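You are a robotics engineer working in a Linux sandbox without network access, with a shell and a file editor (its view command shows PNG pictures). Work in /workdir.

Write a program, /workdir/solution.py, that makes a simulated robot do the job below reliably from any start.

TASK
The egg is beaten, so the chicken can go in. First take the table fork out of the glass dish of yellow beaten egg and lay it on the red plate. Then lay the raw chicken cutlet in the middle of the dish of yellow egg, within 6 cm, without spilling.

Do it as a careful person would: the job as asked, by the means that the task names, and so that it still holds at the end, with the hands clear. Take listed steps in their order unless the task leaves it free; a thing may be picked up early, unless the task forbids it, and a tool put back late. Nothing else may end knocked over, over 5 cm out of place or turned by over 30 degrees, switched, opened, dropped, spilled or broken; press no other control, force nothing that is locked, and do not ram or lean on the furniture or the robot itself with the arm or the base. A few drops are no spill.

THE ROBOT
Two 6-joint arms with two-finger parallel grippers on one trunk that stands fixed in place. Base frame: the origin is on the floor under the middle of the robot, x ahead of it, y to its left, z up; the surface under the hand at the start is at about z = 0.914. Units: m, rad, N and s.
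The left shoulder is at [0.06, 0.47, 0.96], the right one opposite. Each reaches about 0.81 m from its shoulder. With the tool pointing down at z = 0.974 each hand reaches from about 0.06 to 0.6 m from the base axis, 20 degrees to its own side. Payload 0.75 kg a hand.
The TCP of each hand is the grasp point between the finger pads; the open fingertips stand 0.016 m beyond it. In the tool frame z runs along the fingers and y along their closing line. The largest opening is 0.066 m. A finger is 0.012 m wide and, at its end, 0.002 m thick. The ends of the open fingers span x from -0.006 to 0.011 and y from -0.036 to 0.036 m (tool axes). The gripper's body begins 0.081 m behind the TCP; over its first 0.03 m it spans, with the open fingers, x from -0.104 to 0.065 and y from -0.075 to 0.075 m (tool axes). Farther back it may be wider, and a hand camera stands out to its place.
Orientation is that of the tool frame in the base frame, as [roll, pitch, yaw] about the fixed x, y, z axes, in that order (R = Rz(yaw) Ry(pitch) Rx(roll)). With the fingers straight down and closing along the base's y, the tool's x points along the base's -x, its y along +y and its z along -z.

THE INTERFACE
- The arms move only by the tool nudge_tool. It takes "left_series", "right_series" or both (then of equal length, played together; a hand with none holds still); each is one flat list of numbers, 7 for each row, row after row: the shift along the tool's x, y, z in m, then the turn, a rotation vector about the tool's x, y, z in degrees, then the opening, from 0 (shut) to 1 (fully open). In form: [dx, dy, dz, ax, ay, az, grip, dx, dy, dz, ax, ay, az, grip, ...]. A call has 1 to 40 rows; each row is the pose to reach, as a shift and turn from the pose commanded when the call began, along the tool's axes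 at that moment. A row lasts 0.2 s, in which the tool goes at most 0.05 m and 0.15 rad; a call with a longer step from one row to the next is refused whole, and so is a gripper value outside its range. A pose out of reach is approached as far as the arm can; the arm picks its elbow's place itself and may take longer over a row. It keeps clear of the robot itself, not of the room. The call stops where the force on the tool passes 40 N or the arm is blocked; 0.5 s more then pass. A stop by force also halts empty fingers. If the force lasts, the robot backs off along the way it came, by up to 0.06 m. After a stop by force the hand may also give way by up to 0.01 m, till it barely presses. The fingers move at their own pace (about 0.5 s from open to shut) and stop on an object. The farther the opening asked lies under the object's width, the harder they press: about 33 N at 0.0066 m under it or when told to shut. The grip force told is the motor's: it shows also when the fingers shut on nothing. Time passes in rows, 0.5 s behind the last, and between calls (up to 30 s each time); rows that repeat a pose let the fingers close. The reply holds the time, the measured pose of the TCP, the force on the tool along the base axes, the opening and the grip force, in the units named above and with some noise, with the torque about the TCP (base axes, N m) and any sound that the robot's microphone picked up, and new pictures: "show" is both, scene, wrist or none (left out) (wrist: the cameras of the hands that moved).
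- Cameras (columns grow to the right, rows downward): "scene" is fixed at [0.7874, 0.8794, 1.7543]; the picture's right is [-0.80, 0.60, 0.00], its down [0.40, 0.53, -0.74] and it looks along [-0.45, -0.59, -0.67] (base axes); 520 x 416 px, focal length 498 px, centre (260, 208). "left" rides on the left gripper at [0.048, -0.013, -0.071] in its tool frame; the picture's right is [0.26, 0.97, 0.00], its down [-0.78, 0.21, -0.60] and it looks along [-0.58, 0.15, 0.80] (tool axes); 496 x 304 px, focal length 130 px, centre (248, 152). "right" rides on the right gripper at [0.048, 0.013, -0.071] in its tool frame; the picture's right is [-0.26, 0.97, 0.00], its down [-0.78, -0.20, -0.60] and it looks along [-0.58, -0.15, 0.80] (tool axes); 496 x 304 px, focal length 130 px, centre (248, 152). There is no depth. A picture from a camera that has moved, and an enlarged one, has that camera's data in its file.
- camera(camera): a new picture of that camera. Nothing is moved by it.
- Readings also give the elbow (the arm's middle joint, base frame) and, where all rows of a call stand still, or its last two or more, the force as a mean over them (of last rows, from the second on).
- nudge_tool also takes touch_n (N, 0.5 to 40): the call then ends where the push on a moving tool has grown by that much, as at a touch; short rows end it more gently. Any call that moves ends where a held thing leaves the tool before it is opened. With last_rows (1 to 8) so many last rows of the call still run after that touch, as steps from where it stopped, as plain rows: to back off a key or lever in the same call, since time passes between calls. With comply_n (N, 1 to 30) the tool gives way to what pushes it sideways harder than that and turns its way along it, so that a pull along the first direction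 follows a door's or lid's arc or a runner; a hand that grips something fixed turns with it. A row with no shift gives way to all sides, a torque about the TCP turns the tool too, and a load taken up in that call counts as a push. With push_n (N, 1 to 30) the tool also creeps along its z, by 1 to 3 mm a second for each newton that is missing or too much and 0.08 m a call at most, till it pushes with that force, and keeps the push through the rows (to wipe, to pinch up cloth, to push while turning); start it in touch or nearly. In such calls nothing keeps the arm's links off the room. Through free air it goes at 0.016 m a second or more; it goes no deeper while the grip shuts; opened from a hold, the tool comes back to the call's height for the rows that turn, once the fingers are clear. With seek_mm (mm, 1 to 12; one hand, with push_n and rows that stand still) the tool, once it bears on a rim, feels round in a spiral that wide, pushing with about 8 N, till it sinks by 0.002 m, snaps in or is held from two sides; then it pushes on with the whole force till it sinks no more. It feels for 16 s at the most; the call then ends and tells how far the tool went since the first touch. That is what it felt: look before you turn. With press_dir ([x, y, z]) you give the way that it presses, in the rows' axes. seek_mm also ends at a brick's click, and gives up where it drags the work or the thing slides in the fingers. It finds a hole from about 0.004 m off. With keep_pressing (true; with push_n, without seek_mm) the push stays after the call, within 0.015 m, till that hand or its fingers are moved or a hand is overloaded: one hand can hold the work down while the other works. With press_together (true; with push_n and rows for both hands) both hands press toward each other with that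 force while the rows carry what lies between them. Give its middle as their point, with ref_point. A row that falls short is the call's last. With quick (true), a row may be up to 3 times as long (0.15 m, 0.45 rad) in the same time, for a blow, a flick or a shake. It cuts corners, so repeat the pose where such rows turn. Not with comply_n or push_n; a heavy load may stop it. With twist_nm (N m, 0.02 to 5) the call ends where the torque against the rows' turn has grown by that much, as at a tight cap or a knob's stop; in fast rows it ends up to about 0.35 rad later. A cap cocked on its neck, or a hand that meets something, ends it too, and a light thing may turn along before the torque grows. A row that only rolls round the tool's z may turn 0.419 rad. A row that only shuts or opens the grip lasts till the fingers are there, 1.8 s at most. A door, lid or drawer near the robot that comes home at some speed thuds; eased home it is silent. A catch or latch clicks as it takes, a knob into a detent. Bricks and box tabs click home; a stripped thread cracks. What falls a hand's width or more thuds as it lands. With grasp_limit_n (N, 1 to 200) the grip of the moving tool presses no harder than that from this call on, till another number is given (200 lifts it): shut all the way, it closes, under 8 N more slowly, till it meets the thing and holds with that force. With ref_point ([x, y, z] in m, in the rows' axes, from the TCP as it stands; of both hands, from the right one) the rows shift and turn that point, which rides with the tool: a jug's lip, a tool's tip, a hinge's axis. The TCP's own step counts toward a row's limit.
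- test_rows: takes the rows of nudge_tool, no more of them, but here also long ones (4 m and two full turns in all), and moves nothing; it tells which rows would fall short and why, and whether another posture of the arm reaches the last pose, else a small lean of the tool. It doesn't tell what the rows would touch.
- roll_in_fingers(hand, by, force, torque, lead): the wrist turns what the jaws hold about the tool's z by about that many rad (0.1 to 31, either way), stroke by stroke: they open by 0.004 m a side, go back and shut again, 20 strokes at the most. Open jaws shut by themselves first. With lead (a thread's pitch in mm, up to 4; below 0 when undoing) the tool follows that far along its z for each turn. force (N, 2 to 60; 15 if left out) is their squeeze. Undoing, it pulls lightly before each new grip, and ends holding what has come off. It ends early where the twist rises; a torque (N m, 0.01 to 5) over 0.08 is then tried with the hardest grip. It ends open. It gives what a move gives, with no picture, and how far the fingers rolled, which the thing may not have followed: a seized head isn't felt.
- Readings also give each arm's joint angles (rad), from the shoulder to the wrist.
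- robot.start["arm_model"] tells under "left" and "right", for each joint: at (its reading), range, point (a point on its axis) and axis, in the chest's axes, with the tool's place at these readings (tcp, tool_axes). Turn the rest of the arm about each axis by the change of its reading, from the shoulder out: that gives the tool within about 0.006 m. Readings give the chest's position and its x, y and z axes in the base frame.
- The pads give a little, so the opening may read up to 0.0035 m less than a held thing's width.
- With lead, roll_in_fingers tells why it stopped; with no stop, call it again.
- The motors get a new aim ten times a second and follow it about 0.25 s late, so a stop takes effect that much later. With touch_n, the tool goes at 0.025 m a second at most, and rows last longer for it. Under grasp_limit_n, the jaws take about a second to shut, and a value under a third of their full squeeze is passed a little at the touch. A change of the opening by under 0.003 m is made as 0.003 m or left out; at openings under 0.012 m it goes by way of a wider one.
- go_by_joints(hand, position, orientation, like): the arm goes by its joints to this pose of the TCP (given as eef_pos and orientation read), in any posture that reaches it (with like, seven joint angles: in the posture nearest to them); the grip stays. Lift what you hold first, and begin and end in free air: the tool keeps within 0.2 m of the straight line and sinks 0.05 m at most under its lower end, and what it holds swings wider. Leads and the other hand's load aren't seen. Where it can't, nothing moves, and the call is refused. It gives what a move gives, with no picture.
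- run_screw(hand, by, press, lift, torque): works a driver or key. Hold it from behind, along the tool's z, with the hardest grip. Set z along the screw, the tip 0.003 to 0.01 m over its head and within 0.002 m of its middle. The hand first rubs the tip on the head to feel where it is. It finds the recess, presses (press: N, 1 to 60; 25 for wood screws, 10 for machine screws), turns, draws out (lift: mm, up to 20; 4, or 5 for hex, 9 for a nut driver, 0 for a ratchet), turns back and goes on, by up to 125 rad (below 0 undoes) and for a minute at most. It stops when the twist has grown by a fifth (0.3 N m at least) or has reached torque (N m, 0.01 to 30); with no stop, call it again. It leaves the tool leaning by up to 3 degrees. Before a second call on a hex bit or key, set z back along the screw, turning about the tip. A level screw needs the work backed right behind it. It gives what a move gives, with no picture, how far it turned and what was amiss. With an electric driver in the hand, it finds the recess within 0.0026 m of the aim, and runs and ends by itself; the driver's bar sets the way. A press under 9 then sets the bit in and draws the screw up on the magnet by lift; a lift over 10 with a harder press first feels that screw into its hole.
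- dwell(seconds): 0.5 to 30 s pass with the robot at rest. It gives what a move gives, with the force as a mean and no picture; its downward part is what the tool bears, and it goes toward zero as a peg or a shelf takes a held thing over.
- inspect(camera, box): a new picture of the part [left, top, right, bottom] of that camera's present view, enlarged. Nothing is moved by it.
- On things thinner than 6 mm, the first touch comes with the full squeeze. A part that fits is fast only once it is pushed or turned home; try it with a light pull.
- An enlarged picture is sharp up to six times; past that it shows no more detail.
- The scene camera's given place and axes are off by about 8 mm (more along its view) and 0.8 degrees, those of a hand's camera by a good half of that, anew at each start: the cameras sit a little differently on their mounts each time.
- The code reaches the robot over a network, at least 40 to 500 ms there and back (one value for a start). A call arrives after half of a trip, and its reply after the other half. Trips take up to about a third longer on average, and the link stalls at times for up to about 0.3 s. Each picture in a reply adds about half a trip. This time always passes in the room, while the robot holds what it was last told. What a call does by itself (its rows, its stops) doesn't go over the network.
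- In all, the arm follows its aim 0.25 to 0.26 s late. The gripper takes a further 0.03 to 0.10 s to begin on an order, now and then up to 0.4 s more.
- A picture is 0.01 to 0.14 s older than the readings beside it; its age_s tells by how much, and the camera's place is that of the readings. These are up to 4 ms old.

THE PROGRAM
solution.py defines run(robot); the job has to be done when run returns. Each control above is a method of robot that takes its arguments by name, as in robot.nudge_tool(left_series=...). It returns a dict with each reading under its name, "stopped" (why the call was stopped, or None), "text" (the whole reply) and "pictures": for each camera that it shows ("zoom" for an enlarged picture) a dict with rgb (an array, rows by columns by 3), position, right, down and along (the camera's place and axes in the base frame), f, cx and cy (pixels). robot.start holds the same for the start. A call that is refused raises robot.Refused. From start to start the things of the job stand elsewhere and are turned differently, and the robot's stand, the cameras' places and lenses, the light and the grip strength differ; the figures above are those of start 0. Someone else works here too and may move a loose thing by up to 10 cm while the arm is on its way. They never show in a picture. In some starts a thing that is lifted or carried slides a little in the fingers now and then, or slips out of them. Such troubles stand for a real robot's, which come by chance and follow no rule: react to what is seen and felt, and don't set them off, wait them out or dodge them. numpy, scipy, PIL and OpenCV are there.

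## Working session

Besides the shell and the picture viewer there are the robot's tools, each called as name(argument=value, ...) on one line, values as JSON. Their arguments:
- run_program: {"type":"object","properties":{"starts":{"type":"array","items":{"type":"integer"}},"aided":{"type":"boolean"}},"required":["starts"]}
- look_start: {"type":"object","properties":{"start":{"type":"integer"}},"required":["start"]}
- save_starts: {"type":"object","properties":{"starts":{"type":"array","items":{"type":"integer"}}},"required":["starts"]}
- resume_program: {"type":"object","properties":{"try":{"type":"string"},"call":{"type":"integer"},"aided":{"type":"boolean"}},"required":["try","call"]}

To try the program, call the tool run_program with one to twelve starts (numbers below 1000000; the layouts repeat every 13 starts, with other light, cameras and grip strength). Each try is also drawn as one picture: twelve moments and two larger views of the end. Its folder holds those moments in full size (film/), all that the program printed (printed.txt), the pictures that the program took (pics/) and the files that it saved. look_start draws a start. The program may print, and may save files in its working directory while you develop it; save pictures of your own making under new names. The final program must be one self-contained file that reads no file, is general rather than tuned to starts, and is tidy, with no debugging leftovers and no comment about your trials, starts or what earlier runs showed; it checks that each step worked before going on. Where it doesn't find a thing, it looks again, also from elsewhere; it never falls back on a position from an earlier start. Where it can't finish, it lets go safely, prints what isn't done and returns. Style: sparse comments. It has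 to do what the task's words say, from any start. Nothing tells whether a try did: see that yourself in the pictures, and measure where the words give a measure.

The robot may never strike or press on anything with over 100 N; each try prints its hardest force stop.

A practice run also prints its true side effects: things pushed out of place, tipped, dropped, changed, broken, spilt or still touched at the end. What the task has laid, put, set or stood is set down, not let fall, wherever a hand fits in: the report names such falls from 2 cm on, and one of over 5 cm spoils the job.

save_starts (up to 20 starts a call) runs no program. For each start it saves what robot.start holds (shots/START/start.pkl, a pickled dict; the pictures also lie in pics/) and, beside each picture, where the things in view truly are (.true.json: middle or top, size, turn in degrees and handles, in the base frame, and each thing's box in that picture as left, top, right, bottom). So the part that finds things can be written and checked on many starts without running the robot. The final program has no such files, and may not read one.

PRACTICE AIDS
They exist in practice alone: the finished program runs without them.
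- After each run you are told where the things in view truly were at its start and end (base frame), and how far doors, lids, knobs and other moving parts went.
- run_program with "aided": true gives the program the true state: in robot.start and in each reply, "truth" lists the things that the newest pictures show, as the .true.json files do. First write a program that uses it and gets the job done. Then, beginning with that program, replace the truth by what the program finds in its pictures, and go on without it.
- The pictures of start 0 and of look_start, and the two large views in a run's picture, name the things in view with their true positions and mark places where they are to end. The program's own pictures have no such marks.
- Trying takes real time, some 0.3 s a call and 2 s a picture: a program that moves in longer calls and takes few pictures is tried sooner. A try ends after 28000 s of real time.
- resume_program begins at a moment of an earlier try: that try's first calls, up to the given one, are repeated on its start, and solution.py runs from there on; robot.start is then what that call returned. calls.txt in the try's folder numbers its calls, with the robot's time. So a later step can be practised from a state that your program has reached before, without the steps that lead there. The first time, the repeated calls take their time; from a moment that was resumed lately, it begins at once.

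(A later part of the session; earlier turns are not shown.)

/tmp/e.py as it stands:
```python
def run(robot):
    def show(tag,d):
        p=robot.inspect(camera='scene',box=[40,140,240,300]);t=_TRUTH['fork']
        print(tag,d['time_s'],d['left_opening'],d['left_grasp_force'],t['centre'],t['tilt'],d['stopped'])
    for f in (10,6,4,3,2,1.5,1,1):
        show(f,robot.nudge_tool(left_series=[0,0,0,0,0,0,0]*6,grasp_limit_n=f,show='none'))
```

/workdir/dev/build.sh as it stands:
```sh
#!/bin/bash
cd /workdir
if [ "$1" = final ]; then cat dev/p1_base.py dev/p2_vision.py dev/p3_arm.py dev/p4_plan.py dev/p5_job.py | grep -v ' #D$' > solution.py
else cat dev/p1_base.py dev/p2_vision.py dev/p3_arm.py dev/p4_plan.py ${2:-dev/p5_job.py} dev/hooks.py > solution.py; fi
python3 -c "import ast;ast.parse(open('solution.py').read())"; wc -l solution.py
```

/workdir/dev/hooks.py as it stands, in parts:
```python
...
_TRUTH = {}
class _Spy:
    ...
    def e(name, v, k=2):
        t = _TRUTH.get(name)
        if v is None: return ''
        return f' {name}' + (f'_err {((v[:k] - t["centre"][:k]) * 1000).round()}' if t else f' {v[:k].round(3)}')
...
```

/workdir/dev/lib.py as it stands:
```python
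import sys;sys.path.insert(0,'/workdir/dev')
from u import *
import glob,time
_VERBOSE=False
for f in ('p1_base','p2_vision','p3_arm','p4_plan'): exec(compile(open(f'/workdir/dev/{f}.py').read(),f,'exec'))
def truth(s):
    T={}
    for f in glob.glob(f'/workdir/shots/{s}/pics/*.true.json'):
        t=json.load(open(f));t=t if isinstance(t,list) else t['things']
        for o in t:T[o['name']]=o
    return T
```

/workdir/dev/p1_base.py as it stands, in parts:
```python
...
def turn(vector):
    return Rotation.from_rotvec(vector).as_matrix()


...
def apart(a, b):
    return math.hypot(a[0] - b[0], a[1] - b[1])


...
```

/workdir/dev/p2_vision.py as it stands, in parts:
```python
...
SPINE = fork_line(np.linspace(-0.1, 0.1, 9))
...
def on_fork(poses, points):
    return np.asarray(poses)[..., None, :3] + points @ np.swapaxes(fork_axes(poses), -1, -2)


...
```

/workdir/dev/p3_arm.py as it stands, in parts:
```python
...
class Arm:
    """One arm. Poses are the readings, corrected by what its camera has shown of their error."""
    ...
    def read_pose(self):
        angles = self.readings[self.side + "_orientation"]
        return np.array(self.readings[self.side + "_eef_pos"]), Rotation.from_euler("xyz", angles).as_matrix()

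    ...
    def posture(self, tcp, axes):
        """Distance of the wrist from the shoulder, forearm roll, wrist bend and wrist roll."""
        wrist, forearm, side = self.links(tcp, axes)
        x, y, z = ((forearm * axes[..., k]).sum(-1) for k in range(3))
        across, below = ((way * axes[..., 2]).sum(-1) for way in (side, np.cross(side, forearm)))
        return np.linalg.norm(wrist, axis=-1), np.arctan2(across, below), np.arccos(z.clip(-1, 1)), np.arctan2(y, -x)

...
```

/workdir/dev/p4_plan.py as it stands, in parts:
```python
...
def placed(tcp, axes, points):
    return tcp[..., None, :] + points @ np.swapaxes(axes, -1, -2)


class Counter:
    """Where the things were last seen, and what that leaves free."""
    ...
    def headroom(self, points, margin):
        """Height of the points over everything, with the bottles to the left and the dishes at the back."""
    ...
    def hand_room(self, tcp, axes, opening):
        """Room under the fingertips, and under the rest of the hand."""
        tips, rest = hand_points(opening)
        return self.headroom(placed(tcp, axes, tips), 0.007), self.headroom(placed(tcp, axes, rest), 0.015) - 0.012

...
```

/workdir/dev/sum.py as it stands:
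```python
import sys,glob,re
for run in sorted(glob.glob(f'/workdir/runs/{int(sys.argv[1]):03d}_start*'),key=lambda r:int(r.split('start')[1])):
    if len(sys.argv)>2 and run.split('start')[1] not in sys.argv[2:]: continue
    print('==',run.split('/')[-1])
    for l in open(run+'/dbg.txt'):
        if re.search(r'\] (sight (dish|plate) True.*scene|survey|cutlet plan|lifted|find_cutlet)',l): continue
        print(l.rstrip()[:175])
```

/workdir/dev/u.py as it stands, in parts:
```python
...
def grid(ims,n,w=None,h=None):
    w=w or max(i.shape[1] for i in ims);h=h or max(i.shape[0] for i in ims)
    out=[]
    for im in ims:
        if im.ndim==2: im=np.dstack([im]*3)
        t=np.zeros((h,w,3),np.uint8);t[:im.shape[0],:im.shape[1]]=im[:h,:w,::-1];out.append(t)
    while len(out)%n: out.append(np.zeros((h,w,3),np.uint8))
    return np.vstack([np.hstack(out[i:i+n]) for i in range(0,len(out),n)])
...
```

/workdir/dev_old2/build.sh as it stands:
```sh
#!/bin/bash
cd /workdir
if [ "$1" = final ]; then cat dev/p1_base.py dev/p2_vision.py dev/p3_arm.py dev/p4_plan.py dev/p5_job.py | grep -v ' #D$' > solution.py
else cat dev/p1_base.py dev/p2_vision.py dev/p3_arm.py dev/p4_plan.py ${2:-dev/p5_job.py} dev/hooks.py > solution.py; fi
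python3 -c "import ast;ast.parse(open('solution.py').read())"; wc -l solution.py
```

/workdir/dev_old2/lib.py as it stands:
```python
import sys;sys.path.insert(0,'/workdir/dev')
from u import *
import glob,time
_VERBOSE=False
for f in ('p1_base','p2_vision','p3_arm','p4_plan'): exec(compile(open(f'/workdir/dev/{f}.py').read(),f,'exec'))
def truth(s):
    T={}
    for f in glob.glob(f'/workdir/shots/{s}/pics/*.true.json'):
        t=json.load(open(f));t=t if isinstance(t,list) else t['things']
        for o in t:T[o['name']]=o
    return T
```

```bash
cd /workdir && python3 dev/sum.py 14 0 4 1 11 2
```

```text
== 014_start0
[6 14s] sight dish True dish_err [ 0. -6.] left tilt [ 1.8 -1.4] mm 0.89
[9 19s] find_fork [0.4383 0.195  0.9618 2.9033 0.3568 0.223 ] 0.32 | fork [0.438, 0.202, 0.963] 2.880 21
[9 19s] plan 0 4.7 hold [-0.0803  0.     -0.0007] beta 5 flip 0
[11 31s] sight dish False dish_err [ 1. -6.] left tilt [ 1.8 -1.4] mm 0.89
[11 31s] sight_fork [0.4368 0.2001 0.9622 2.9142 0.3831 0.1406] 0.70 seen 1.00 | fork [0.438, 0.202, 0.963] 2.880 21
[11 31s] plan 0 3.5 hold [-0.0803 -0.     -0.0007] beta 5 flip 0
[14 36s] at grasp [0.5097 0.1832 0.9916] [0.51   0.1851 0.9855] | fork [0.438, 0.202, 0.963] 2.880 21 F [16.0, -9.9, 3.4]
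[15 38s] shut 0.0125 | fork [0.437, 0.203, 0.963] 2.915 20
[16 41s] lay [ 0.4808 -0.1442  0.9477  5.0615  0.0314  0.    ] tip 36 3.8
[19 55s] sight plate True plate_err [1. 2.] left tilt [ 2.5 -1.2] mm 0.89
[19 55s] lay [ 0.4819 -0.1417  0.9477  5.0615  0.0314  0.    ] tip 36 3.0
[26 65s] at lay [ 0.4544 -0.0662  0.9572] [ 0.4543 -0.065   0.9573] 0.0 | fork [0.485, -0.145, 0.959] -1.239 92 F [9.9, -10.8, -1.9]
[33 76s] find_fork [ 0.4793 -0.1473  0.9363  5.044   0.0428  3.144 ] 0.44 | fork [0.481, -0.142, 0.935] -1.239 177
[37 93s] sight_cutlet cutlet_err [-1. -3.]
[43 100s] at cutlet [ 0.3589 -0.0468  0.9316] [ 0.3599 -0.046   0.9353] | fork [0.481, -0.142, 0.935] -1.239 177 F [-0.9, 3.1, 9.8]
[47 108s] sight dish True dish_err [-2. -1.] left tilt [ 2.8 -1. ] mm 0.89
[52 115s] at egg [0.3449 0.1578 0.9422] [0.3463 0.1591 0.9428] 0.0215 | fork [0.481, -0.142, 0.935] -1.239 177 F [1.2, -0.6, 5.6]
[59 131s] find_fork [ 0.4797 -0.148   0.9367  5.0446  0.0346  3.1597] 0.44 | fork [0.481, -0.142, 0.935] -1.239 177
== 014_start1
[6 8s] sight dish True dish_err [3. 2.] left tilt [-0.  -1.8] mm 0.90
[9 13s] find_fork [0.4172 0.3996 0.9628 4.6591 0.3456 0.0781] 0.51 | fork [0.412, 0.394, 0.963] -1.606 21
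[9 13s] plan 0 0.5 hold [-0.081  -0.     -0.0008] beta 15 flip 0
[11 22s] sight dish False dish_err [3. 1.] left tilt [-0.  -1.8] mm 0.90
[11 22s] sight_fork [0.4093 0.3937 0.9629 4.6487 0.3609 0.106 ] 1.04 seen 1.00 | fork [0.412, 0.394, 0.963] -1.606 21
[11 22s] plan 0 -0.5 hold [-0.081   0.     -0.0008] beta 15 flip 0
[14 28s] at grasp [0.4141 0.4697 0.9908] [0.4142 0.4697 0.9889] | fork [0.412, 0.394, 0.963] -1.606 21 F [2.2, 0.1, 7.0]
[15 30s] shut 0.0134 | fork [0.411, 0.394, 0.962] -1.606 21
[16 32s] lay [0.498  0.0182 0.9477 5.0615 0.0314 0.    ] tip 12 0.4
[18 38s] sight plate True plate_err [-1.  3.] left tilt [-1.3 -1.4] mm 0.90
[18 38s] lay [0.4803 0.0282 0.9477 5.4105 0.0314 0.    ] tip 0 0.1
[20 42s] sight plate False plate_err [-1.  3.] left tilt [-1.3 -1.4] mm 0.90
[21 42s] lay [0.4894 0.0141 0.9477 5.4105 0.0314 0.    ] tip 0 0.2
[26 52s] at lay [0.4373 0.0762 0.9544] [0.4366 0.075  0.9544] 0.0132 | fork [0.485, 0.01, 0.959] -0.855 16 F [4.2, -5.2, 9.9]
[33 65s] find_fork [0.4923 0.0013 0.9491 5.374  0.0263 0.0645] 0.71 | fork [0.484, 0.009, 0.95] -0.925 1
[36 75s] sight_cutlet cutlet_err [5. 3.]
[39 79s] at cutlet [0.3546 0.0089 0.9317] [0.3557 0.0082 0.9331] | fork [0.484, 0.009, 0.95] -0.925 1 F [2.6, -4.5, 7.4]
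[43 91s] sight dish True dish_err [2. 1.] left tilt [-0.7 -1.9] mm 0.90
[46 96s] at egg [0.3663 0.3149 0.9409] [0.3666 0.3155 0.9405] 0.0252 | fork [0.484, 0.009, 0.95] -0.925 1 F [1.6, -1.1, 6.6]
[53 107s] find_fork [0.4921 0.0018 0.9492 5.372  0.0223 0.0515] 0.70 | fork [0.484, 0.009, 0.95] -0.925 1
== 014_start2
[6 9s] sight dish True dish_err [ -3. -15.] left tilt [5.5 0.8] mm 0.86
[9 13s] find_fork [0.3989 0.2474 0.9646 2.5731 0.3715 0.1669] 0.44 | fork [0.399, 0.265, 0.963] 2.548 21
[9 13s] plan 0 2.2 hold [-0.0814  0.     -0.0009] beta 20 flip 1
[11 21s] sight dish False dish_err [ -2. -15.] left tilt [5.5 0.8] mm 0.86
[11 21s] sight_fork [ 0.401   0.2582  0.9629  2.5003  0.362  -0.0585] 0.32 seen 0.56 | fork [0.399, 0.265, 0.963] 2.548 21
[11 21s] plan 0 1.2 hold [-0.0814  0.     -0.0009] beta 20 flip 1
[15 27s] at grasp [0.4622 0.2125 0.9908] [0.4616 0.2131 0.9899] | fork [0.399, 0.265, 0.963] 2.548 21 F [16.7, -10.8, 2.9]
[16 29s] shut 0.0122 | fork [0.4, 0.265, 0.963] 2.548 21
[17 31s] lay [ 0.49   -0.013   0.9477  4.8869  0.0314  0.    ] tip 12 1.3
[20 44s] sight plate True plate_err [0. 3.] left tilt [8.9 0.2] mm 0.86
[20 44s] lay [0.4869 0.0031 0.9477 5.0615 0.0314 0.    ] tip 0 0.4
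[25 54s] at lay [0.459  0.0795 0.9543] [0.458  0.0775 0.9551] 0.0126 | fork [0.487, 0.005, 0.951] -1.204 7 F [-7.3, 6.0, 1.0]
[32 66s] find_fork [ 0.4828 -0.01    0.9464  5.0596  0.0401 -0.0107] 0.34 | fork [0.486, 0.005, 0.948] -1.222 2
[35 75s] sight_cutlet cutlet_err [ -2. -11.]
[38 79s] at cutlet [0.3486 0.0444 0.9316] [0.3485 0.0436 0.9405] | fork [0.486, 0.005, 0.948] -1.222 2 F [-1.9, -2.2, 17.0]
[42 89s] sight dish False dish_err [ -1. -15.] left tilt [8.9 0.2] mm 0.86
[46 95s] at egg [0.3491 0.334  0.9409] [0.3507 0.3338 0.9443] 0.0241 | fork [0.486, 0.005, 0.948] -1.222 2 F [-1.2, 2.5, 17.7]
[53 104s] find_fork [ 0.4832 -0.0102  0.9467  5.0584  0.0423 -0.0443] 0.36 | fork [0.486, 0.005, 0.948] -1.222 2
== 014_start4
[6 14s] sight dish True dish_err [ 8. -1.] left tilt [-2.   0.8] mm 0.89
[9 19s] find_fork [ 0.4068  0.2351  0.9262  2.3856  0.0005 -0.0744] 0.26 | fork [0.303, 0.27, 0.963] -0.175 21
[9 19s] plan 0 22.5 hold [0.0257 0.     0.0098] beta -25 flip 1
[11 30s] sight dish True dish_err [ 0. -3.] left tilt [-2.   0.7] mm 0.89
[11 30s] sight_fork [ 0.3917  0.2237  0.9264  2.5504  0.004  -0.0177] 0.06 seen 0.89 | fork [0.303, 0.27, 0.963] -0.175 21
[11 30s] TROUBLE the fork is no longer where it was
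[14 35s] find_fork [ 0.406   0.2358  0.9272  2.3922  0.0012 -0.1033] 0.29 | fork [0.303, 0.27, 0.963] -0.175 21
[14 35s] plan 0 29.6 hold [-0.0467 -0.      0.0083] beta 25 flip 1
[16 44s] sight dish True dish_err [ 1. -3.] left tilt [-2.3  3.2] mm 0.89
[16 44s] sight_fork [0.393  0.2254 0.9252 2.4888 0.0091 0.0595] 0.05 seen 0.78 | fork [0.303, 0.27, 0.963] -0.175 21
[16 44s] TROUBLE the fork is no longer where it was
[19 47s] sight dish True dish_err [-1. -5.] left tilt [-3.3  3.9] mm 0.89
[19 47s] sight plate False plate_err [16.  2.] left tilt [-3.3  3.9] mm 0.89
[23 49s] sight dish True dish_err [-3. -8.] left tilt [-4.   4.4] mm 0.89
[23 49s] find_fork [0.2959 0.2634 0.9615 6.1204 0.3589 0.0359] 0.26 | fork [0.303, 0.27, 0.963] -0.175 21
[23 49s] plan 0 1.5 hold [-0.0823 -0.     -0.0014] beta 35 flip 0
[25 56s] sight dish True dish_err [-7. -4.] left tilt [-2.2  4.4] mm 0.89
[25 56s] sight_fork [0.304  0.2683 0.9619 6.1175 0.3788 0.0731] 1.08 seen 1.00 | fork [0.303, 0.27, 0.963] -0.175 21
[25 56s] plan 0 0.5 hold [-0.0823  0.     -0.0014] beta 35 flip 0
[31 63s] at grasp [0.2281 0.281  0.991 ] [0.2245 0.2783 0.9906] | fork [0.303, 0.27, 0.963] -0.175 21 F [-1.6, -0.1, 6.3]
[32 65s] shut 0.0139 | fork [0.303, 0.268, 0.962] -0.140 20
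[33 67s] lay [ 0.5248 -0.1315  0.9477  5.5851  0.0314  0.    ] tip 12 1.0
[35 73s] sight plate True plate_err [-4. -5.] left tilt [-0.4  3. ] mm 0.89
[35 73s] lay [ 0.5124 -0.1322  0.9477  5.236   0.0314  0.    ] tip 12 1.0
[37 76s] sight plate True plate_err [-4. -4.] left tilt [-1.6  1.8] mm 0.89
[37 76s] lay [ 0.5122 -0.1307  0.9477  5.236   0.0314  0.    ] tip 12 0.9
[45 85s] at lay [ 0.471  -0.0594  0.9557] [ 0.4709 -0.0597  0.9537] 0.0139 | fork [0.518, -0.132, 0.955] -1.065 4 F [-5.8, 7.5, 1.2]
[51 95s] sight dish True dish_err [2. 3.] left tilt [-0.3  1.2] mm 0.89
[51 95s] sight plate True plate_err [15.  5.] left tilt [-1.7  1.7] mm 0.89
[54 103s] sight plate True plate_err [ 3. -6.] right tilt [ 1.1 -1.8] mm 0.90
[54 103s] find_fork [ 0.5213 -0.1339  0.9476  5.2491  0.0273  0.111 ] 0.51 | fork [0.518, -0.13, 0.949] -1.065 1
[59 116s] sight_cutlet cutlet_err [ 1. -7.]
[62 119s] at cutlet [0.3493 0.0001 0.9317] [0.3499 0.0004 0.9336] | fork [0.518, -0.13, 0.949] -1.065 1 F [1.7, -1.6, 5.8]
[66 129s] sight dish True dish_err [ 1. -3.] left tilt [-2.5  0.9] mm 0.89
[69 133s] at egg [0.3768 0.2149 0.9422] [0.3766 0.2128 0.9449] 0.0267 | fork [0.518, -0.13, 0.949] -1.065 1 F [0.8, 0.6, 5.4]
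[75 142s] sight dish True dish_err [ 4. -3.] left tilt [-1.7  0.8] mm 0.89
[75 142s] sight plate True plate_err [15.  4.] left tilt [-1.9  1.9] mm 0.89
[78 150s] sight plate True plate_err [ 3. -6.] right tilt [ 1.1 -1.7] mm 0.90
[78 150s] find_fork [ 0.5191 -0.1314  0.9486  5.2566  0.0381  0.0857] 0.51 | fork [0.518, -0.13, 0.949] -1.065 1
[81 160s] sight dish True dish_err [ 6. -1.] left tilt [-1.9  1.3] mm 0.89
== 014_start11
[6 14s] sight dish True dish_err [ 2. -5.] left tilt [0.2 0.7] mm 0.89
[9 18s] find_fork [0.5041 0.1807 0.9642 3.2719 0.3701 0.0917] 0.74 | fork [0.495, 0.185, 0.963] -3.019 21
[9 18s] plan 0 5.6 hold [-0.0797 -0.     -0.0007] beta -5 flip 0
[11 30s] sight dish False dish_err [ 3. -5.] left tilt [0.2 0.7] mm 0.89
[11 30s] sight_fork [0.493  0.1836 0.9597 3.2399 0.3677 0.1691] 0.64 seen 1.00 | fork [0.495, 0.185, 0.963] -3.019 21
[11 30s] plan 0 4.4 hold [-0.0797  0.     -0.0007] beta -5 flip 0
[14 35s] at grasp [0.5672 0.191  0.9877] [0.5672 0.1901 0.9822] | fork [0.495, 0.185, 0.963] -3.019 21 F [20.2, -14.7, 2.9]
[15 37s] shut 0.0115 | fork [0.495, 0.185, 0.963] -3.019 21
[16 39s] lay [ 0.4993 -0.1371  0.9477  5.0615  0.0314  0.    ] tip 48 4.9
[19 52s] sight plate True plate_err [-3. -4.] left tilt [0.8 2.1] mm 0.89
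[19 52s] lay [ 0.4902 -0.1394  0.9477  5.0615  0.0314  0.    ] tip 48 4.3
[24 60s] at lay [ 0.4629 -0.0645  0.9567] [ 0.4635 -0.0629  0.9545] 0.0134 | fork [0.489, -0.128, 0.981] -1.239 21 F [16.8, -21.1, -0.1]
[31 70s] find_fork [ 0.4925 -0.1294  0.9468  5.0211  0.0676  0.0021] 0.38 | fork [0.488, -0.127, 0.947] -1.239 3
[34 79s] sight_cutlet cutlet_err [-3. -9.]
[37 83s] at cutlet [ 0.3444 -0.0524  0.9316] [ 0.3446 -0.0527  0.9358] | fork [0.488, -0.127, 0.947] -1.239 3 F [2.2, -5.6, 12.8]
[41 91s] sight dish True dish_err [-3. -1.] left tilt [0.8 2.3] mm 0.89
[44 95s] at egg [0.3988 0.2192 0.9422] [0.3979 0.2187 0.942 ] 0.0266 | fork [0.488, -0.127, 0.947] -1.239 3 F [1.0, -1.6, 6.9]
[51 105s] find_fork [ 0.4931 -0.1291  0.9474  5.0141  0.0722  0.0048] 0.38 | fork [0.488, -0.127, 0.947] -1.239 3
```

View /workdir/runs/014_start0/film.png

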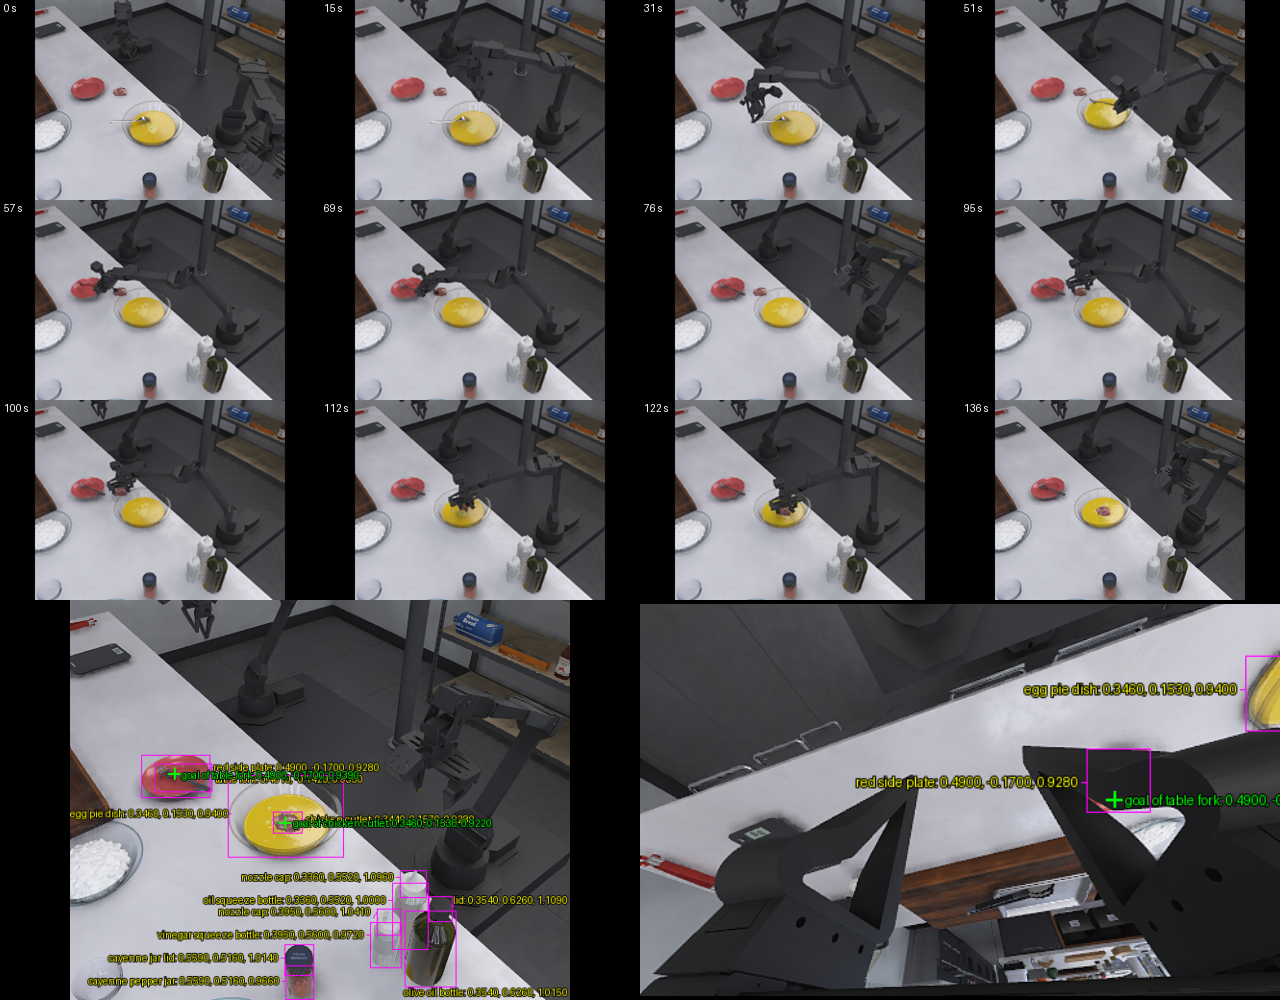

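```bash
cd /workdir && ls runs/014_start0/film; sed -n 14,28p runs/014_start0/calls.txt; python3 - <<'E'
import sys;sys.path.insert(0,'dev')
from u import *
import glob
L=pickle.load(open('runs/014_start0/log.pkl','rb'));ims=[]
for k,name,a,d in L:
    if k in(14,19,26):
        for c,p in (d.get('pictures') or {}).items(): ims.append(p['rgb'])
    if name=='nudge_tool' and 15<=k<=25: print(k,len(a['left_series'])//7,d['left_eef_pos'],d['left_force'],d['left_opening'],d['left_grasp_force'],[x for x in d if 'sound' in x])
f=sorted(glob.glob('runs/014_start0/film/*'))
for i in (3,4):
    im=cv2.imread(f[i])[...,::-1];ims.append(cv2.resize(im[100:308,100:360],None,fx=2,fy=2))
cv2.imwrite('view/a.png',grid(ims,3))
E
```

```text
00_0s.png
01_15s.png
02_31s.png
03_51s.png
04_57s.png
05_69s.png
06_76s.png
07_95s.png
08_100s.png
09_112s.png
10_122s.png
11_136s.png
14 36.5 s inspect
15 38.4 s nudge_tool
16 40.7 s nudge_tool
17 50.6 s nudge_tool
18 54.6 s nudge_tool
19 54.9 s inspect
20 56.9 s nudge_tool
21 58.1 s nudge_tool
22 59.4 s nudge_tool
23 60.9 s nudge_tool
24 62.9 s nudge_tool
25 64.8 s nudge_tool
26 65.1 s inspect
27 66.7 s nudge_tool
28 67.7 s nudge_tool
15 4 [0.51, 0.1854, 0.9843] [13.0, -8.7, 1.8] 0.0125 33.3 []
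16 7 [0.5107, 0.1863, 1.0532] [-14.1, 9.8, -7.8] 0.0125 33.2 []
17 40 [0.3267, 0.2344, 1.0068] [10.7, 1.0, 2.6] 0.0 29.2 []
18 16 [0.4562, -0.0657, 0.9947] [-18.0, 21.9, -6.6] 0.0 26.4 []
20 2 [0.4578, -0.064, 0.9734] [19.0, -22.6, 2.2] 0.0 25.9 []
21 2 [0.457, -0.0641, 0.9725] [14.2, -14.9, -0.9] 0.0 26.5 []
22 2 [0.4551, -0.0653, 0.9729] [10.6, -11.5, -0.6] 0.0 26.6 []
23 4 [0.4546, -0.0652, 0.9568] [17.9, -19.4, 2.0] 0.0 26.8 []
24 6 [0.4544, -0.0651, 0.9569] [10.4, -11.3, -0.9] 0.0 26.2 []
25 6 [0.4543, -0.065, 0.9573] [9.9, -10.8, -1.9] 0.0 25.8 []
```

View /workdir/view/a.png

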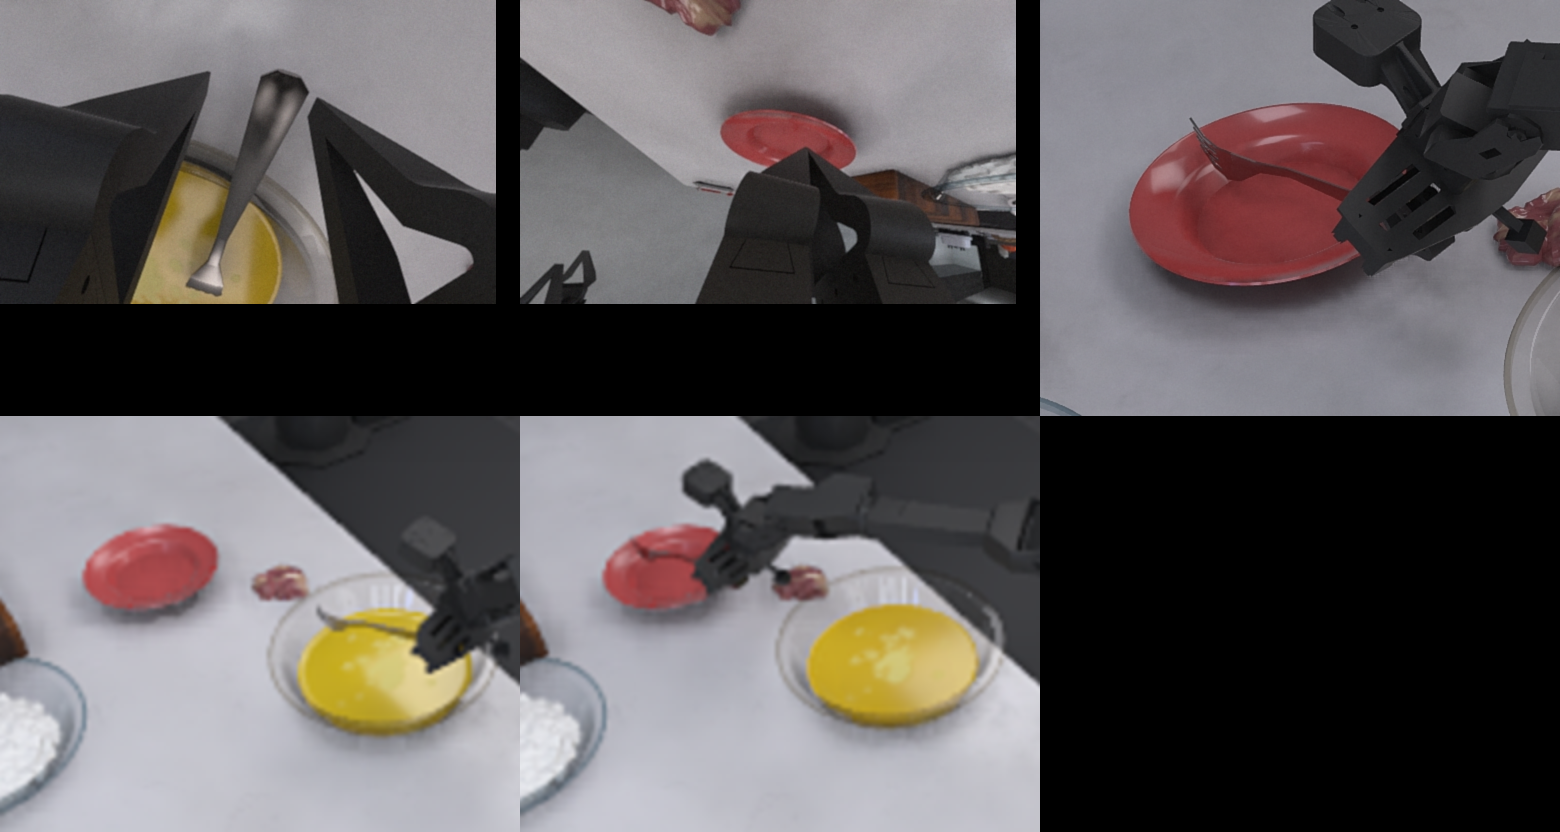

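```bash
cd /workdir && export OMP_NUM_THREADS=1 OPENBLAS_NUM_THREADS=1; cat > /tmp/path.py <<'E'
exec(open('/workdir/dev/lib.py').read())
run=sys.argv[1];N=[int(x) for x in sys.argv[2:]]
s=int(run.split('start')[1])%13
st=pickle.load(open(f'/workdir/shots/{s}/start.pkl','rb'));a=Arm(None,dict(st),'left');aim=a.read_pose();c=Counter();load=None
for n,name,k,d in pickle.load(open(f'/workdir/runs/{run}/log.pkl','rb')):
    if name=='dbg':
        c.dish,c.plate,c.fork=k['dish'],k['plate'],k['fork'];a.tilt=k['arms'][0][0]
        if k['text'].startswith('shut'): load=(on_fork(c.fork,SPINE)-a.tcp)@a.axes
    if name=='nudge_tool' and 'left_series' in k:
        a.readings.update(d);r=np.array(k['left_series']).reshape(-1,7)
        P=[(aim[0]+aim[1]@x[:3],aim[1]@turn(np.radians(x[3:6]))) for x in r];aim=P[-1]
        if n in N:
            for p,R in P[::2]:
                R=a.tilt@R;t,rest=c.hand_room(p,R,0.01);F=placed(p,R,load)
                print(n,p.round(3),'tine',F[-1].round(3),'r %.3f'%apart(F[-1],c.dish),'room load %.3f tips %.3f rest %.3f'%(c.headroom(F,.015),t,rest),np.array(a.posture(p,R)).round(2))
            print('read',a.tcp,'tine',placed(*a.pose,load)[-1],d['left_joint angles'])
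E
python3 /tmp/path.py 014_start0 16 17 18
```

```text
16 [0.51  0.184 1.015] tine [0.35  0.217 0.946] r 0.045 room load 0.027 tips 0.084 rest 0.057 [0.53 0.1  1.23 2.75]
16 [0.51  0.186 1.038] tine [0.351 0.219 0.968] r 0.043 room load 0.049 tips 0.107 rest 0.080 [0.54 0.11 1.3  2.76]
16 [0.509 0.187 1.06 ] tine [0.35 0.22 0.99] r 0.043 room load 0.071 tips 0.129 rest 0.103 [0.55 0.1  1.38 2.76]
16 [0.512 0.185 1.06 ] tine [0.35  0.22  0.996] r 0.043 room load 0.077 tips 0.129 rest 0.104 [0.56 0.1  1.45 2.77]
read [0.5107 0.1863 1.0532] tine [0.3489 0.2221 0.9894] [0.592, 0.449, 0.0, 0.984, -0.082, 1.449, -2.773]
17 [0.511 0.185 1.071] tine [0.35  0.221 1.007] r 0.042 room load 0.088 tips 0.140 rest 0.114 [0.57 0.1  1.49 2.78]
17 [0.49  0.182 1.096] tine [0.33  0.216 1.027] r 0.057 room load 0.108 tips 0.114 rest 0.139 [0.56 0.13 1.5  2.74]
17 [0.454 0.169 1.095] tine [0.294 0.202 1.026] r 0.093 room load 0.095 tips 0.114 rest 0.138 [0.55 0.14 1.47 2.66]
17 [0.418 0.155 1.095] tine [0.258 0.188 1.026] r 0.131 room load 0.061 tips 0.113 rest 0.138 [0.53 0.16 1.45 2.58]
17 [0.423 0.154 1.082] tine [0.259 0.182 1.02 ] r 0.133 room load 0.055 tips 0.100 rest 0.126 [0.54 0.15 1.48 2.55]
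17 [0.425 0.161 1.079] tine [0.257 0.175 1.024] r 0.139 room load 0.059 tips 0.097 rest 0.123 [0.54 0.14 1.53 2.49]
17 [0.427 0.171 1.074] tine [0.255 0.163 1.03 ] r 0.148 room load 0.065 tips 0.093 rest 0.120 [0.54 0.12 1.59 2.39]
17 [0.427 0.183 1.069] tine [0.256 0.148 1.037] r 0.157 room load 0.086 tips 0.099 rest 0.115 [0.55 0.08 1.65 2.27]
17 [0.423 0.197 1.058] tine [0.257 0.135 1.04 ] r 0.166 room load 0.087 tips 0.122 rest 0.106 [0.54 0.02 1.68 2.15]
17 [0.415 0.21  1.068] tine [0.261 0.123 1.061] r 0.173 room load 0.105 tips 0.133 rest 0.146 [ 0.54 -0.04  1.69  2.03]
17 [0.41  0.22  1.062] tine [0.271 0.11  1.067] r 0.178 room load 0.106 tips 0.126 rest 0.153 [ 0.53 -0.11  1.66  1.91]
17 [0.402 0.229 1.056] tine [0.282 0.099 1.075] r 0.181 room load 0.108 tips 0.120 rest 0.146 [ 0.51 -0.19  1.62  1.8 ]
17 [0.392 0.236 1.05 ] tine [0.295 0.091 1.082] r 0.183 room load 0.110 tips 0.114 rest 0.137 [ 0.49 -0.26  1.55  1.69]
17 [0.381 0.241 1.044] tine [0.309 0.085 1.089] r 0.183 room load 0.111 tips 0.108 rest 0.125 [ 0.47 -0.34  1.47  1.6 ]
17 [0.37  0.244 1.038] tine [0.323 0.082 1.097] r 0.182 room load 0.113 tips 0.102 rest 0.107 [ 0.44 -0.41  1.37  1.51]
17 [0.358 0.244 1.033] tine [0.338 0.083 1.103] r 0.179 room load 0.107 tips 0.096 rest 0.094 [ 0.41 -0.48  1.25  1.42]
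17 [0.347 0.243 1.027] tine [0.352 0.086 1.11 ] r 0.174 room load 0.100 tips 0.091 rest 0.082 [ 0.38 -0.55  1.12  1.33]
17 [0.335 0.238 1.022] tine [0.362 0.09  1.116] r 0.169 room load 0.094 tips 0.086 rest 0.070 [ 0.35 -0.61  0.97  1.24]
17 [0.329 0.235 1.019] tine [0.37  0.095 1.12 ] r 0.164 room load 0.089 tips 0.083 rest 0.061 [ 0.33 -0.65  0.85  1.16]
17 [0.325 0.233 1.017] tine [0.374 0.099 1.122] r 0.160 room load 0.087 tips 0.082 rest 0.058 [ 0.32 -0.66  0.78  1.12]
read [0.3267 0.2344 1.0068] tine [0.377  0.0977 1.1083] [0.469, -0.297, 0.0, 2.227, 0.686, 0.782, -1.138]
18 [0.334 0.222 1.01 ] tine [0.385 0.088 1.114] r 0.172 room load 0.080 tips 0.075 rest 0.052 [ 0.33 -0.65  0.75  1.08]
18 [0.35  0.183 1.01 ] tine [0.402 0.049 1.114] r 0.212 room load 0.078 tips 0.075 rest 0.052 [ 0.36 -0.61  0.7   0.99]
18 [0.37  0.137 1.01 ] tine [0.421 0.003 1.114] r 0.262 room load 0.034 tips 0.029 rest 0.040 [ 0.39 -0.55  0.68  0.87]
18 [0.389 0.091 1.01 ] tine [ 0.441 -0.043  1.115] r 0.311 room load 0.034 tips 0.080 rest 0.041 [ 0.43 -0.48  0.68  0.77]
18 [0.407 0.045 1.01 ] tine [ 0.459 -0.089  1.113] r 0.360 room load 0.085 tips 0.080 rest 0.053 [ 0.47 -0.42  0.73  0.66]
18 [ 0.427 -0.001  1.01 ] tine [ 0.479 -0.135  1.113] r 0.410 room load 0.085 tips 0.080 rest 0.083 [ 0.52 -0.35  0.79  0.56]
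18 [ 0.446 -0.046  1.01 ] tine [ 0.498 -0.181  1.113] r 0.459 room load 0.085 tips 0.080 rest 0.091 [ 0.56 -0.29  0.91  0.47]
18 [ 0.456 -0.069  1.01 ] tine [ 0.508 -0.204  1.113] r 0.483 room load 0.085 tips 0.058 rest 0.091 [ 0.58 -0.27  1.    0.42]
read [ 0.4562 -0.0657  0.9947] tine [ 0.5086 -0.2038  1.0932] [0.862, 0.745, 0.0, 0.796, 0.29, 0.97, -0.435]
```

```bash
cd /workdir && export OMP_NUM_THREADS=1 OPENBLAS_NUM_THREADS=1; python3 - <<'E'
import pickle,numpy as np
L=pickle.load(open('runs/014_start0/log.pkl','rb'))
rows=[k['left_series'] for n,name,k,d in L if n==17 and name=='nudge_tool'][0]
open('/tmp/e.py','w').write('ROWS='+repr([round(v,5) for v in rows])+'''
def run(robot):
    r=np.array(ROWS).reshape(-1,7);P=[(np.zeros(3),np.eye(3))]+[(x[:3],turn(np.radians(x[3:6]))) for x in r]
    for i in range(0,40,3):
        p,R=P[i];rows=[np.r_[R.T@(q-p),Rotation.from_matrix(R.T@Q).as_rotvec(degrees=True),0] for q,Q in P[i+1:i+4]]
        d=robot.nudge_tool(left_series=[float(v) for v in np.ravel(rows)],show='wrist');t=_TRUTH['fork']
        A=Rotation.from_euler('xyz',d['left_orientation']).as_matrix()
        print(i,d['time_s'],d['left_opening'],d['left_grasp_force'],(A.T@(np.array(t['centre'])-d['left_eef_pos'])*1000).round(),t['tilt'],_TRUTH['dish']['centre'],d['stopped'])
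''')
E
dev/build.sh dev /tmp/e.py
```

```text
925 solution.py
```

resume_program(try="014_start0", call=16, aided=true)

```text
start 0: the program ran to its end; ended at 62 s after 14 calls; force stops 0; side effects: egg dish was pushed out of place; fork is still touched; picture: runs/015_start0/film.png
truly, at the start (base frame, m): table fork middle [0.438, 0.202, 0.963], turned 165.0 degrees; red side plate middle [0.49, -0.17, 0.928], turned -107.0 degrees; chicken cutlet middle [0.357, -0.05, 0.921]; egg pie dish middle [0.367, 0.265, 0.94], turned -161.0 degrees; lid middle [0.354, 0.626, 1.109], turned -90.0 degrees; olive oil bottle middle [0.354, 0.626, 1.015], turned -90.0 degrees; nozzle cap middle [0.336, 0.552, 1.096], turned -80.0 degrees; nozzle cap middle [0.395, 0.56, 1.041], turned -80.0 degrees; oil squeeze bottle middle [0.336, 0.552, 1.0], turned -80.0 degrees; vinegar squeeze bottle middle [0.395, 0.56, 0.972], turned -80.0 degrees; cayenne jar lid middle [0.559, 0.516, 1.014], turned -38.0 degrees; cayenne pepper jar middle [0.559, 0.516, 0.966], turned -38.0 degrees
truly, at the end (base frame, m): table fork middle [0.348, 0.156, 0.98], turned -75.0 degrees; red side plate middle [0.49, -0.17, 0.928], turned -107.0 degrees; chicken cutlet middle [0.357, -0.05, 0.921]; egg pie dish middle [0.344, 0.172, 0.94], turned -155.0 degrees; oil squeeze bottle middle [0.336, 0.552, 1.0], turned -80.0 degrees; nozzle cap middle [0.336, 0.552, 1.096], turned -80.0 degrees; nozzle cap middle [0.395, 0.56, 1.041], turned -80.0 degrees; vinegar squeeze bottle middle [0.395, 0.56, 0.972], turned -80.0 degrees; cayenne jar lid middle [0.559, 0.516, 1.014], turned -38.0 degrees; cayenne pepper jar middle [0.559, 0.516, 0.966], turned -38.0 degrees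; olive oil bottle middle [0.354, 0.626, 1.015], turned -90.0 degrees; lid middle [0.354, 0.626, 1.109], turned -90.0 degrees
truly, parts that move: utensil unit top drawer slides from 0 (shut) to 460 (open) mm: 0 at the start, 0 to 0 on the way, 0 at the end
0 42.1 0.0147 0.9 [-70.  -4.  52.] 53 [0.367, 0.265, 0.94] None
3 43.6 0.014 32.3 [-69.  -6.  52.] 54 [0.367, 0.265, 0.94] None
6 45.1 0.0152 0.2 [-68.  -9.  53.] 54 [0.367, 0.265, 0.94] None
9 46.6 0.014 32.9 [-67.  -9.  53.] 51 [0.367, 0.265, 0.94] None
12 48.1 0.0145 32.8 [-63. -12.  57.] 48 [0.367, 0.265, 0.94] None
15 49.6 0.015 32.9 [-61. -12.  60.] 45 [0.36, 0.257, 0.94] None
18 51.1 0.016 33.1 [-56. -16.  64.] 43 [0.356, 0.249, 0.94] None
21 52.7 0.0155 33.2 [-54. -16.  66.] 39 [0.345, 0.23, 0.94] None
24 54.1 0.0145 32.1 [-50.  -9.  70.] 37 [0.341, 0.216, 0.94] None
27 55.6 0.0138 32.6 [-47.  -8.  72.] 34 [0.34, 0.199, 0.94] None
30 57.3 0.0132 33.4 [-44.  -6.  74.] 31 [0.341, 0.187, 0.94] None
33 58.8 0.0132 33.5 [-45.  -7.  74.] 26 [0.342, 0.177, 0.94] None
36 60.3 0.0132 32.8 [-44.  -7.  74.] 23 [0.344, 0.173, 0.94] None
39 61.4 0.0132 32.9 [-44.  -7.  74.] 23 [0.344, 0.172, 0.94] None
```

```bash
cd /workdir && cat > /tmp/e.py <<'E'
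def run(robot):
    d=robot.start
    def go(v,n,show='wrist'):
        nonlocal d
        A=Rotation.from_euler('xyz',d['left_orientation']).as_matrix()
        d=robot.nudge_tool(left_series=[float(x) for k in range(1,n+1) for x in np.r_[A.T@np.array(v)*k/n,0,0,0,0]],show=show);t=_TRUTH['fork']
        A=Rotation.from_euler('xyz',d['left_orientation']).as_matrix();r=A.T@(np.array(t['centre'])-d['left_eef_pos'])*1000
        print(d['time_s'],d['left_eef_pos'][2],d['left_opening'],d['left_grasp_force'],r.round(),round(np.linalg.norm(r)),t['tilt'],(d['stopped'] or '')[:60])
    go([0,0,.06],4)
    for i in range(4): go([-.02,.01,.035],2)
    for i in range(4): go([0,0,0],2)
    for i in range(12): go([-.03*(-1)**(i//3),0,0],2)
E
dev/build.sh dev /tmp/e.py
```

```text
929 solution.py
```

resume_program(try="014_start0", call=15, aided=true)

```text
start 0: the program ran to its end; ended at 67 s after 21 calls; force stops 0; side effects: fork was dropped, not set down; table fork was let fall 6 cm into its place; picture: runs/016_start0/film.png
truly, at the start (base frame, m): table fork middle [0.438, 0.202, 0.963], turned 165.0 degrees; red side plate middle [0.49, -0.17, 0.928], turned -107.0 degrees; chicken cutlet middle [0.357, -0.05, 0.921]; egg pie dish middle [0.367, 0.265, 0.94], turned -161.0 degrees; lid middle [0.354, 0.626, 1.109], turned -90.0 degrees; olive oil bottle middle [0.354, 0.626, 1.015], turned -90.0 degrees; nozzle cap middle [0.336, 0.552, 1.096], turned -80.0 degrees; nozzle cap middle [0.395, 0.56, 1.041], turned -80.0 degrees; oil squeeze bottle middle [0.336, 0.552, 1.0], turned -80.0 degrees; vinegar squeeze bottle middle [0.395, 0.56, 0.972], turned -80.0 degrees; cayenne jar lid middle [0.559, 0.516, 1.014], turned -38.0 degrees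; cayenne pepper jar middle [0.559, 0.516, 0.966], turned -38.0 degrees
truly, at the end (base frame, m): table fork middle [0.505, 0.194, 0.953], turned 142.0 degrees; red side plate middle [0.49, -0.17, 0.928], turned -107.0 degrees; chicken cutlet middle [0.357, -0.05, 0.921]; egg pie dish middle [0.367, 0.265, 0.94], turned -161.0 degrees; nozzle cap middle [0.336, 0.552, 1.096], turned -80.0 degrees; cayenne jar lid middle [0.559, 0.516, 1.014], turned -38.0 degrees; nozzle cap middle [0.395, 0.56, 1.041], turned -80.0 degrees; cayenne pepper jar middle [0.559, 0.516, 0.966], turned -38.0 degrees; oil squeeze bottle middle [0.336, 0.552, 1.0], turned -80.0 degrees; vinegar squeeze bottle middle [0.395, 0.56, 0.972], turned -80.0 degrees; lid middle [0.354, 0.626, 1.109], turned -90.0 degrees; olive oil bottle middle [0.354, 0.626, 1.015], turned -90.0 degrees
truly, parts that move: utensil unit top drawer slides from 0 (shut) to 460 (open) mm: 0 at the start, 0 to 0 on the way, 0 at the end
40.0 1.0425 0.0125 32.9 [-78.  -2.   0.] 78 20 
41.3 1.074 0.0145 0.6 [-73.  -3.  53.] 90 52 
42.6 1.1081 0.0145 33.5 [-69.  -4.  67.] 96 61 
44.7 1.1444 0.0 23.4 [  6.   5. 200.] 200 155 stopped in row 2 (left hand): the held thing left the tool; 
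46.0 1.1673 0.0 23.7 [ 21.  10. 227.] 228 155 
47.3 1.1679 0.0 24.0 [ 22.  10. 227.] 229 155 
48.6 1.1686 0.0 23.3 [ 21.   9. 228.] 229 155 
49.9 1.1691 0.0 23.4 [ 21.  10. 229.] 230 155 
51.1 1.1695 0.0 23.2 [ 21.   9. 229.] 230 155 
52.4 1.1728 0.0 22.9 [ 47.   2. 240.] 244 155 
53.7 1.1741 0.0 23.3 [ 76.  -5. 248.] 260 155 
55.0 1.1749 0.0 23.4 [103. -10. 257.] 277 155 
56.3 1.182 0.0 24.0 [ 75.  -4. 260.] 270 155 
57.6 1.1821 0.0 23.3 [ 47.   3. 252.] 256 155 
58.9 1.1824 0.0 23.2 [ 18.   9. 244.] 245 155 
60.2 1.1739 0.0 23.3 [ 46.   3. 240.] 245 155 
61.5 1.1736 0.0 23.1 [ 76.  -3. 248.] 259 155 
62.9 1.1746 0.0 23.7 [104.  -8. 256.] 277 155 
64.2 1.1802 0.0 23.4 [ 76.  -3. 258.] 269 155 
65.5 1.1804 0.0 23.3 [ 47.   3. 250.] 254 155 
66.8 1.1805 0.0 23.1 [ 19.   9. 242.] 243 155
```

```bash
cd /workdir && python3 - <<'E'
import pickle,glob
for run in sorted(glob.glob('runs/00[789]*')+glob.glob('runs/01[024]*')):
    try: L=pickle.load(open(run+'/log.pkl','rb'))
    except Exception: continue
    out=''
    for n,name,k,d in L:
        if name=='nudge_tool':
            h='left' if 'left_series' in k else 'right'
            if k[h+'_series'][-1]==0: out+=f" {d['time_s']:.0f}:{d[h+'_opening']*1000:.1f}/{d[h+'_grasp_force']:.0f}"+('!' if d['stopped'] else '')
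            elif not out.endswith('|'): out+=' |'
    print(run[5:],out[:700])
E
```

```text
007_start7  | 20:42.8/3 23:13.9/0!
008_start7  | 17:42.6/3 19:29.5/4 22:26.6/4 23:26.6/4 31:26.6/3 | 44:34.8/5 46:23.2/4 48:21.7/5 50:20.4/5 57:20.3/5 | 72:9.9/13 74:8.5/13 76:8.5/14 77:8.5/14 85:8.5/13 | 102:34.9/4 106:19.6/5 108:19.5/4 109:19.5/4 117:19.5/4 |
009_start7  | 23:12.7/33 24:12.7/33 30:12.2/33 32:12.2/33 33:12.2/32 | 56:57.0/5 58:32.5/3 62:24.4/4 64:24.4/5 65:24.4/4 |
010_start0  | 28:12.7/33 30:13.5/34 35:13.0/33 40:13.0/33 42:13.0/32 44:13.0/33 | 76:0.0/25 | 104:15.2/33 106:15.2/33 112:15.2/33 113:15.2/33 115:15.2/33 117:15.2/33 | 142:34.3/4 145:27.0/4 148:27.0/3 151:27.0/4 153:27.0/4 |
010_start1  | 29:14.6/29 31:14.6/29 36:14.6/29 39:14.6/29 40:14.6/29 | 68:14.6/29 70:14.6/29 72:14.6/29 73:14.6/29 75:14.6/29 77:14.6/29 | 106:14.9/29 108:14.9/29 109:14.9/29 111:14.9/29 113:14.6/29 | 143:14.4/28 145:14.4/28 146:14.4/28 149:14.4/28 151:14.4/28 | 182:14.2/29 184:14.2/29 185:14.2/29 187:14.2/29 189:13.9/29 | 218:13.2/29 219:13.4/1 221:13.2/29 223:13.0/29 225:13.0/29 | 254:14.4/29 256:2.2/0 257:0.0/20! | 288:13.4/28 290:13.2/29 291:13.2/29 292:13.2/29 295:13.2/29 296:13.2/29 | 326:14.6/29 328:14.6/29 330:14.6/29 332:14.6/29 334:14.6/29 |
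010_start2  | 24:14.4/31 26:14.4/32 35:14.4/32 38:14.4/32 41:14.4/32 42:14.4/32 | 76:52.2/4 78:30.2/2 82:22.7/4 84:20.2/5 86:20.2/4 |
010_start3  | 23:9.4/21 25:9.4/20 28:0.0/16! |
010_start4  | 27:0.0/20 |
010_start5  |
012_start11  | 36:11.2/30 38:11.2/30 50:11.2/30 52:11.2/30 57:11.2/30 58:11.2/30 | 87:34.2/4 89:25.6/5 93:25.6/5 95:25.6/4 96:25.6/4 97:25.6/4 |
012_start3  | 30:12.0/21 31:11.8/21 38:11.8/21 42:11.8/21 43:11.6/22 45:11.8/21 | 74:28.1/4 76:28.1/4 79:26.9/4 81:26.9/4 82:26.9/4 83:26.9/4 |
012_start7  | 29:13.9/33 31:14.9/33 36:0.0/23! | 64:9.2/33 67:9.2/32 72:9.2/33 76:9.2/33 78:9.2/33 | 106:33.4/4 108:6.7/0! 110:0.1/0 | 139:32.3/4 142:24.1/4 145:24.0/4 146:24.0/4 148:24.0/4 149:24.0/4 150:24.0/4 |
014_start0  | 38:12.5/33 41:12.5/33 51:0.0/29 55:0.0/26 57:0.0/26 58:0.0/26 59:0.0/27 61:0.0/27 63:0.0/26 65:0.0/26 | 104:51.7/4 106:33.0/3 108:24.3/4 111:21.5/4 112:21.5/4 113:21.5/5 115:21.5/4 |
014_start1  | 30:13.4/29 32:13.2/28 38:13.0/28 42:13.0/28 46:12.7/28 48:12.7/28 50:13.2/7 52:13.2/3 | 85:25.2/5 88:25.2/4 91:25.2/5 94:25.2/4 96:25.2/4 |
014_start11  | 37:11.5/30 39:12.2/30 48:12.2/30 52:12.2/30 54:12.2/30 56:12.2/30 58:12.8/8 60:13.4/5 | 86:47.4/4 88:29.4/3 91:26.6/4 93:26.6/3 95:26.6/4 |
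014_start2  | 29:12.2/32 31:12.2/33 41:12.2/33 44:12.2/33 48:12.2/33 50:12.2/33 52:12.2/8 54:12.6/4 | 83:42.1/4 86:27.4/4 89:26.6/4 92:26.6/4 95:24.1/4 |
014_start4  | 65:13.9/29 67:13.9/29 73:13.9/29 76:13.9/29 78:13.9/29 79:13.9/29 79:13.9/29 80:13.9/30 82:13.9/28 83:13.9/6 85:13.9/3 | 124:27.0/4 126:26.7/4 129:26.7/4 131:26.7/4 133:26.7/4 |
014_start5  | 36:11.7/33 38:11.7/33 48:11.7/33 51:11.7/33 53:11.7/33 54:11.7/32 56:11.7/33 58:12.5/6 59:12.5/4 | 85:47.6/4 87:28.5/4 90:25.4/4 93:25.4/4 93:25.4/4 94:25.4/4 96:25.4/4 |
```

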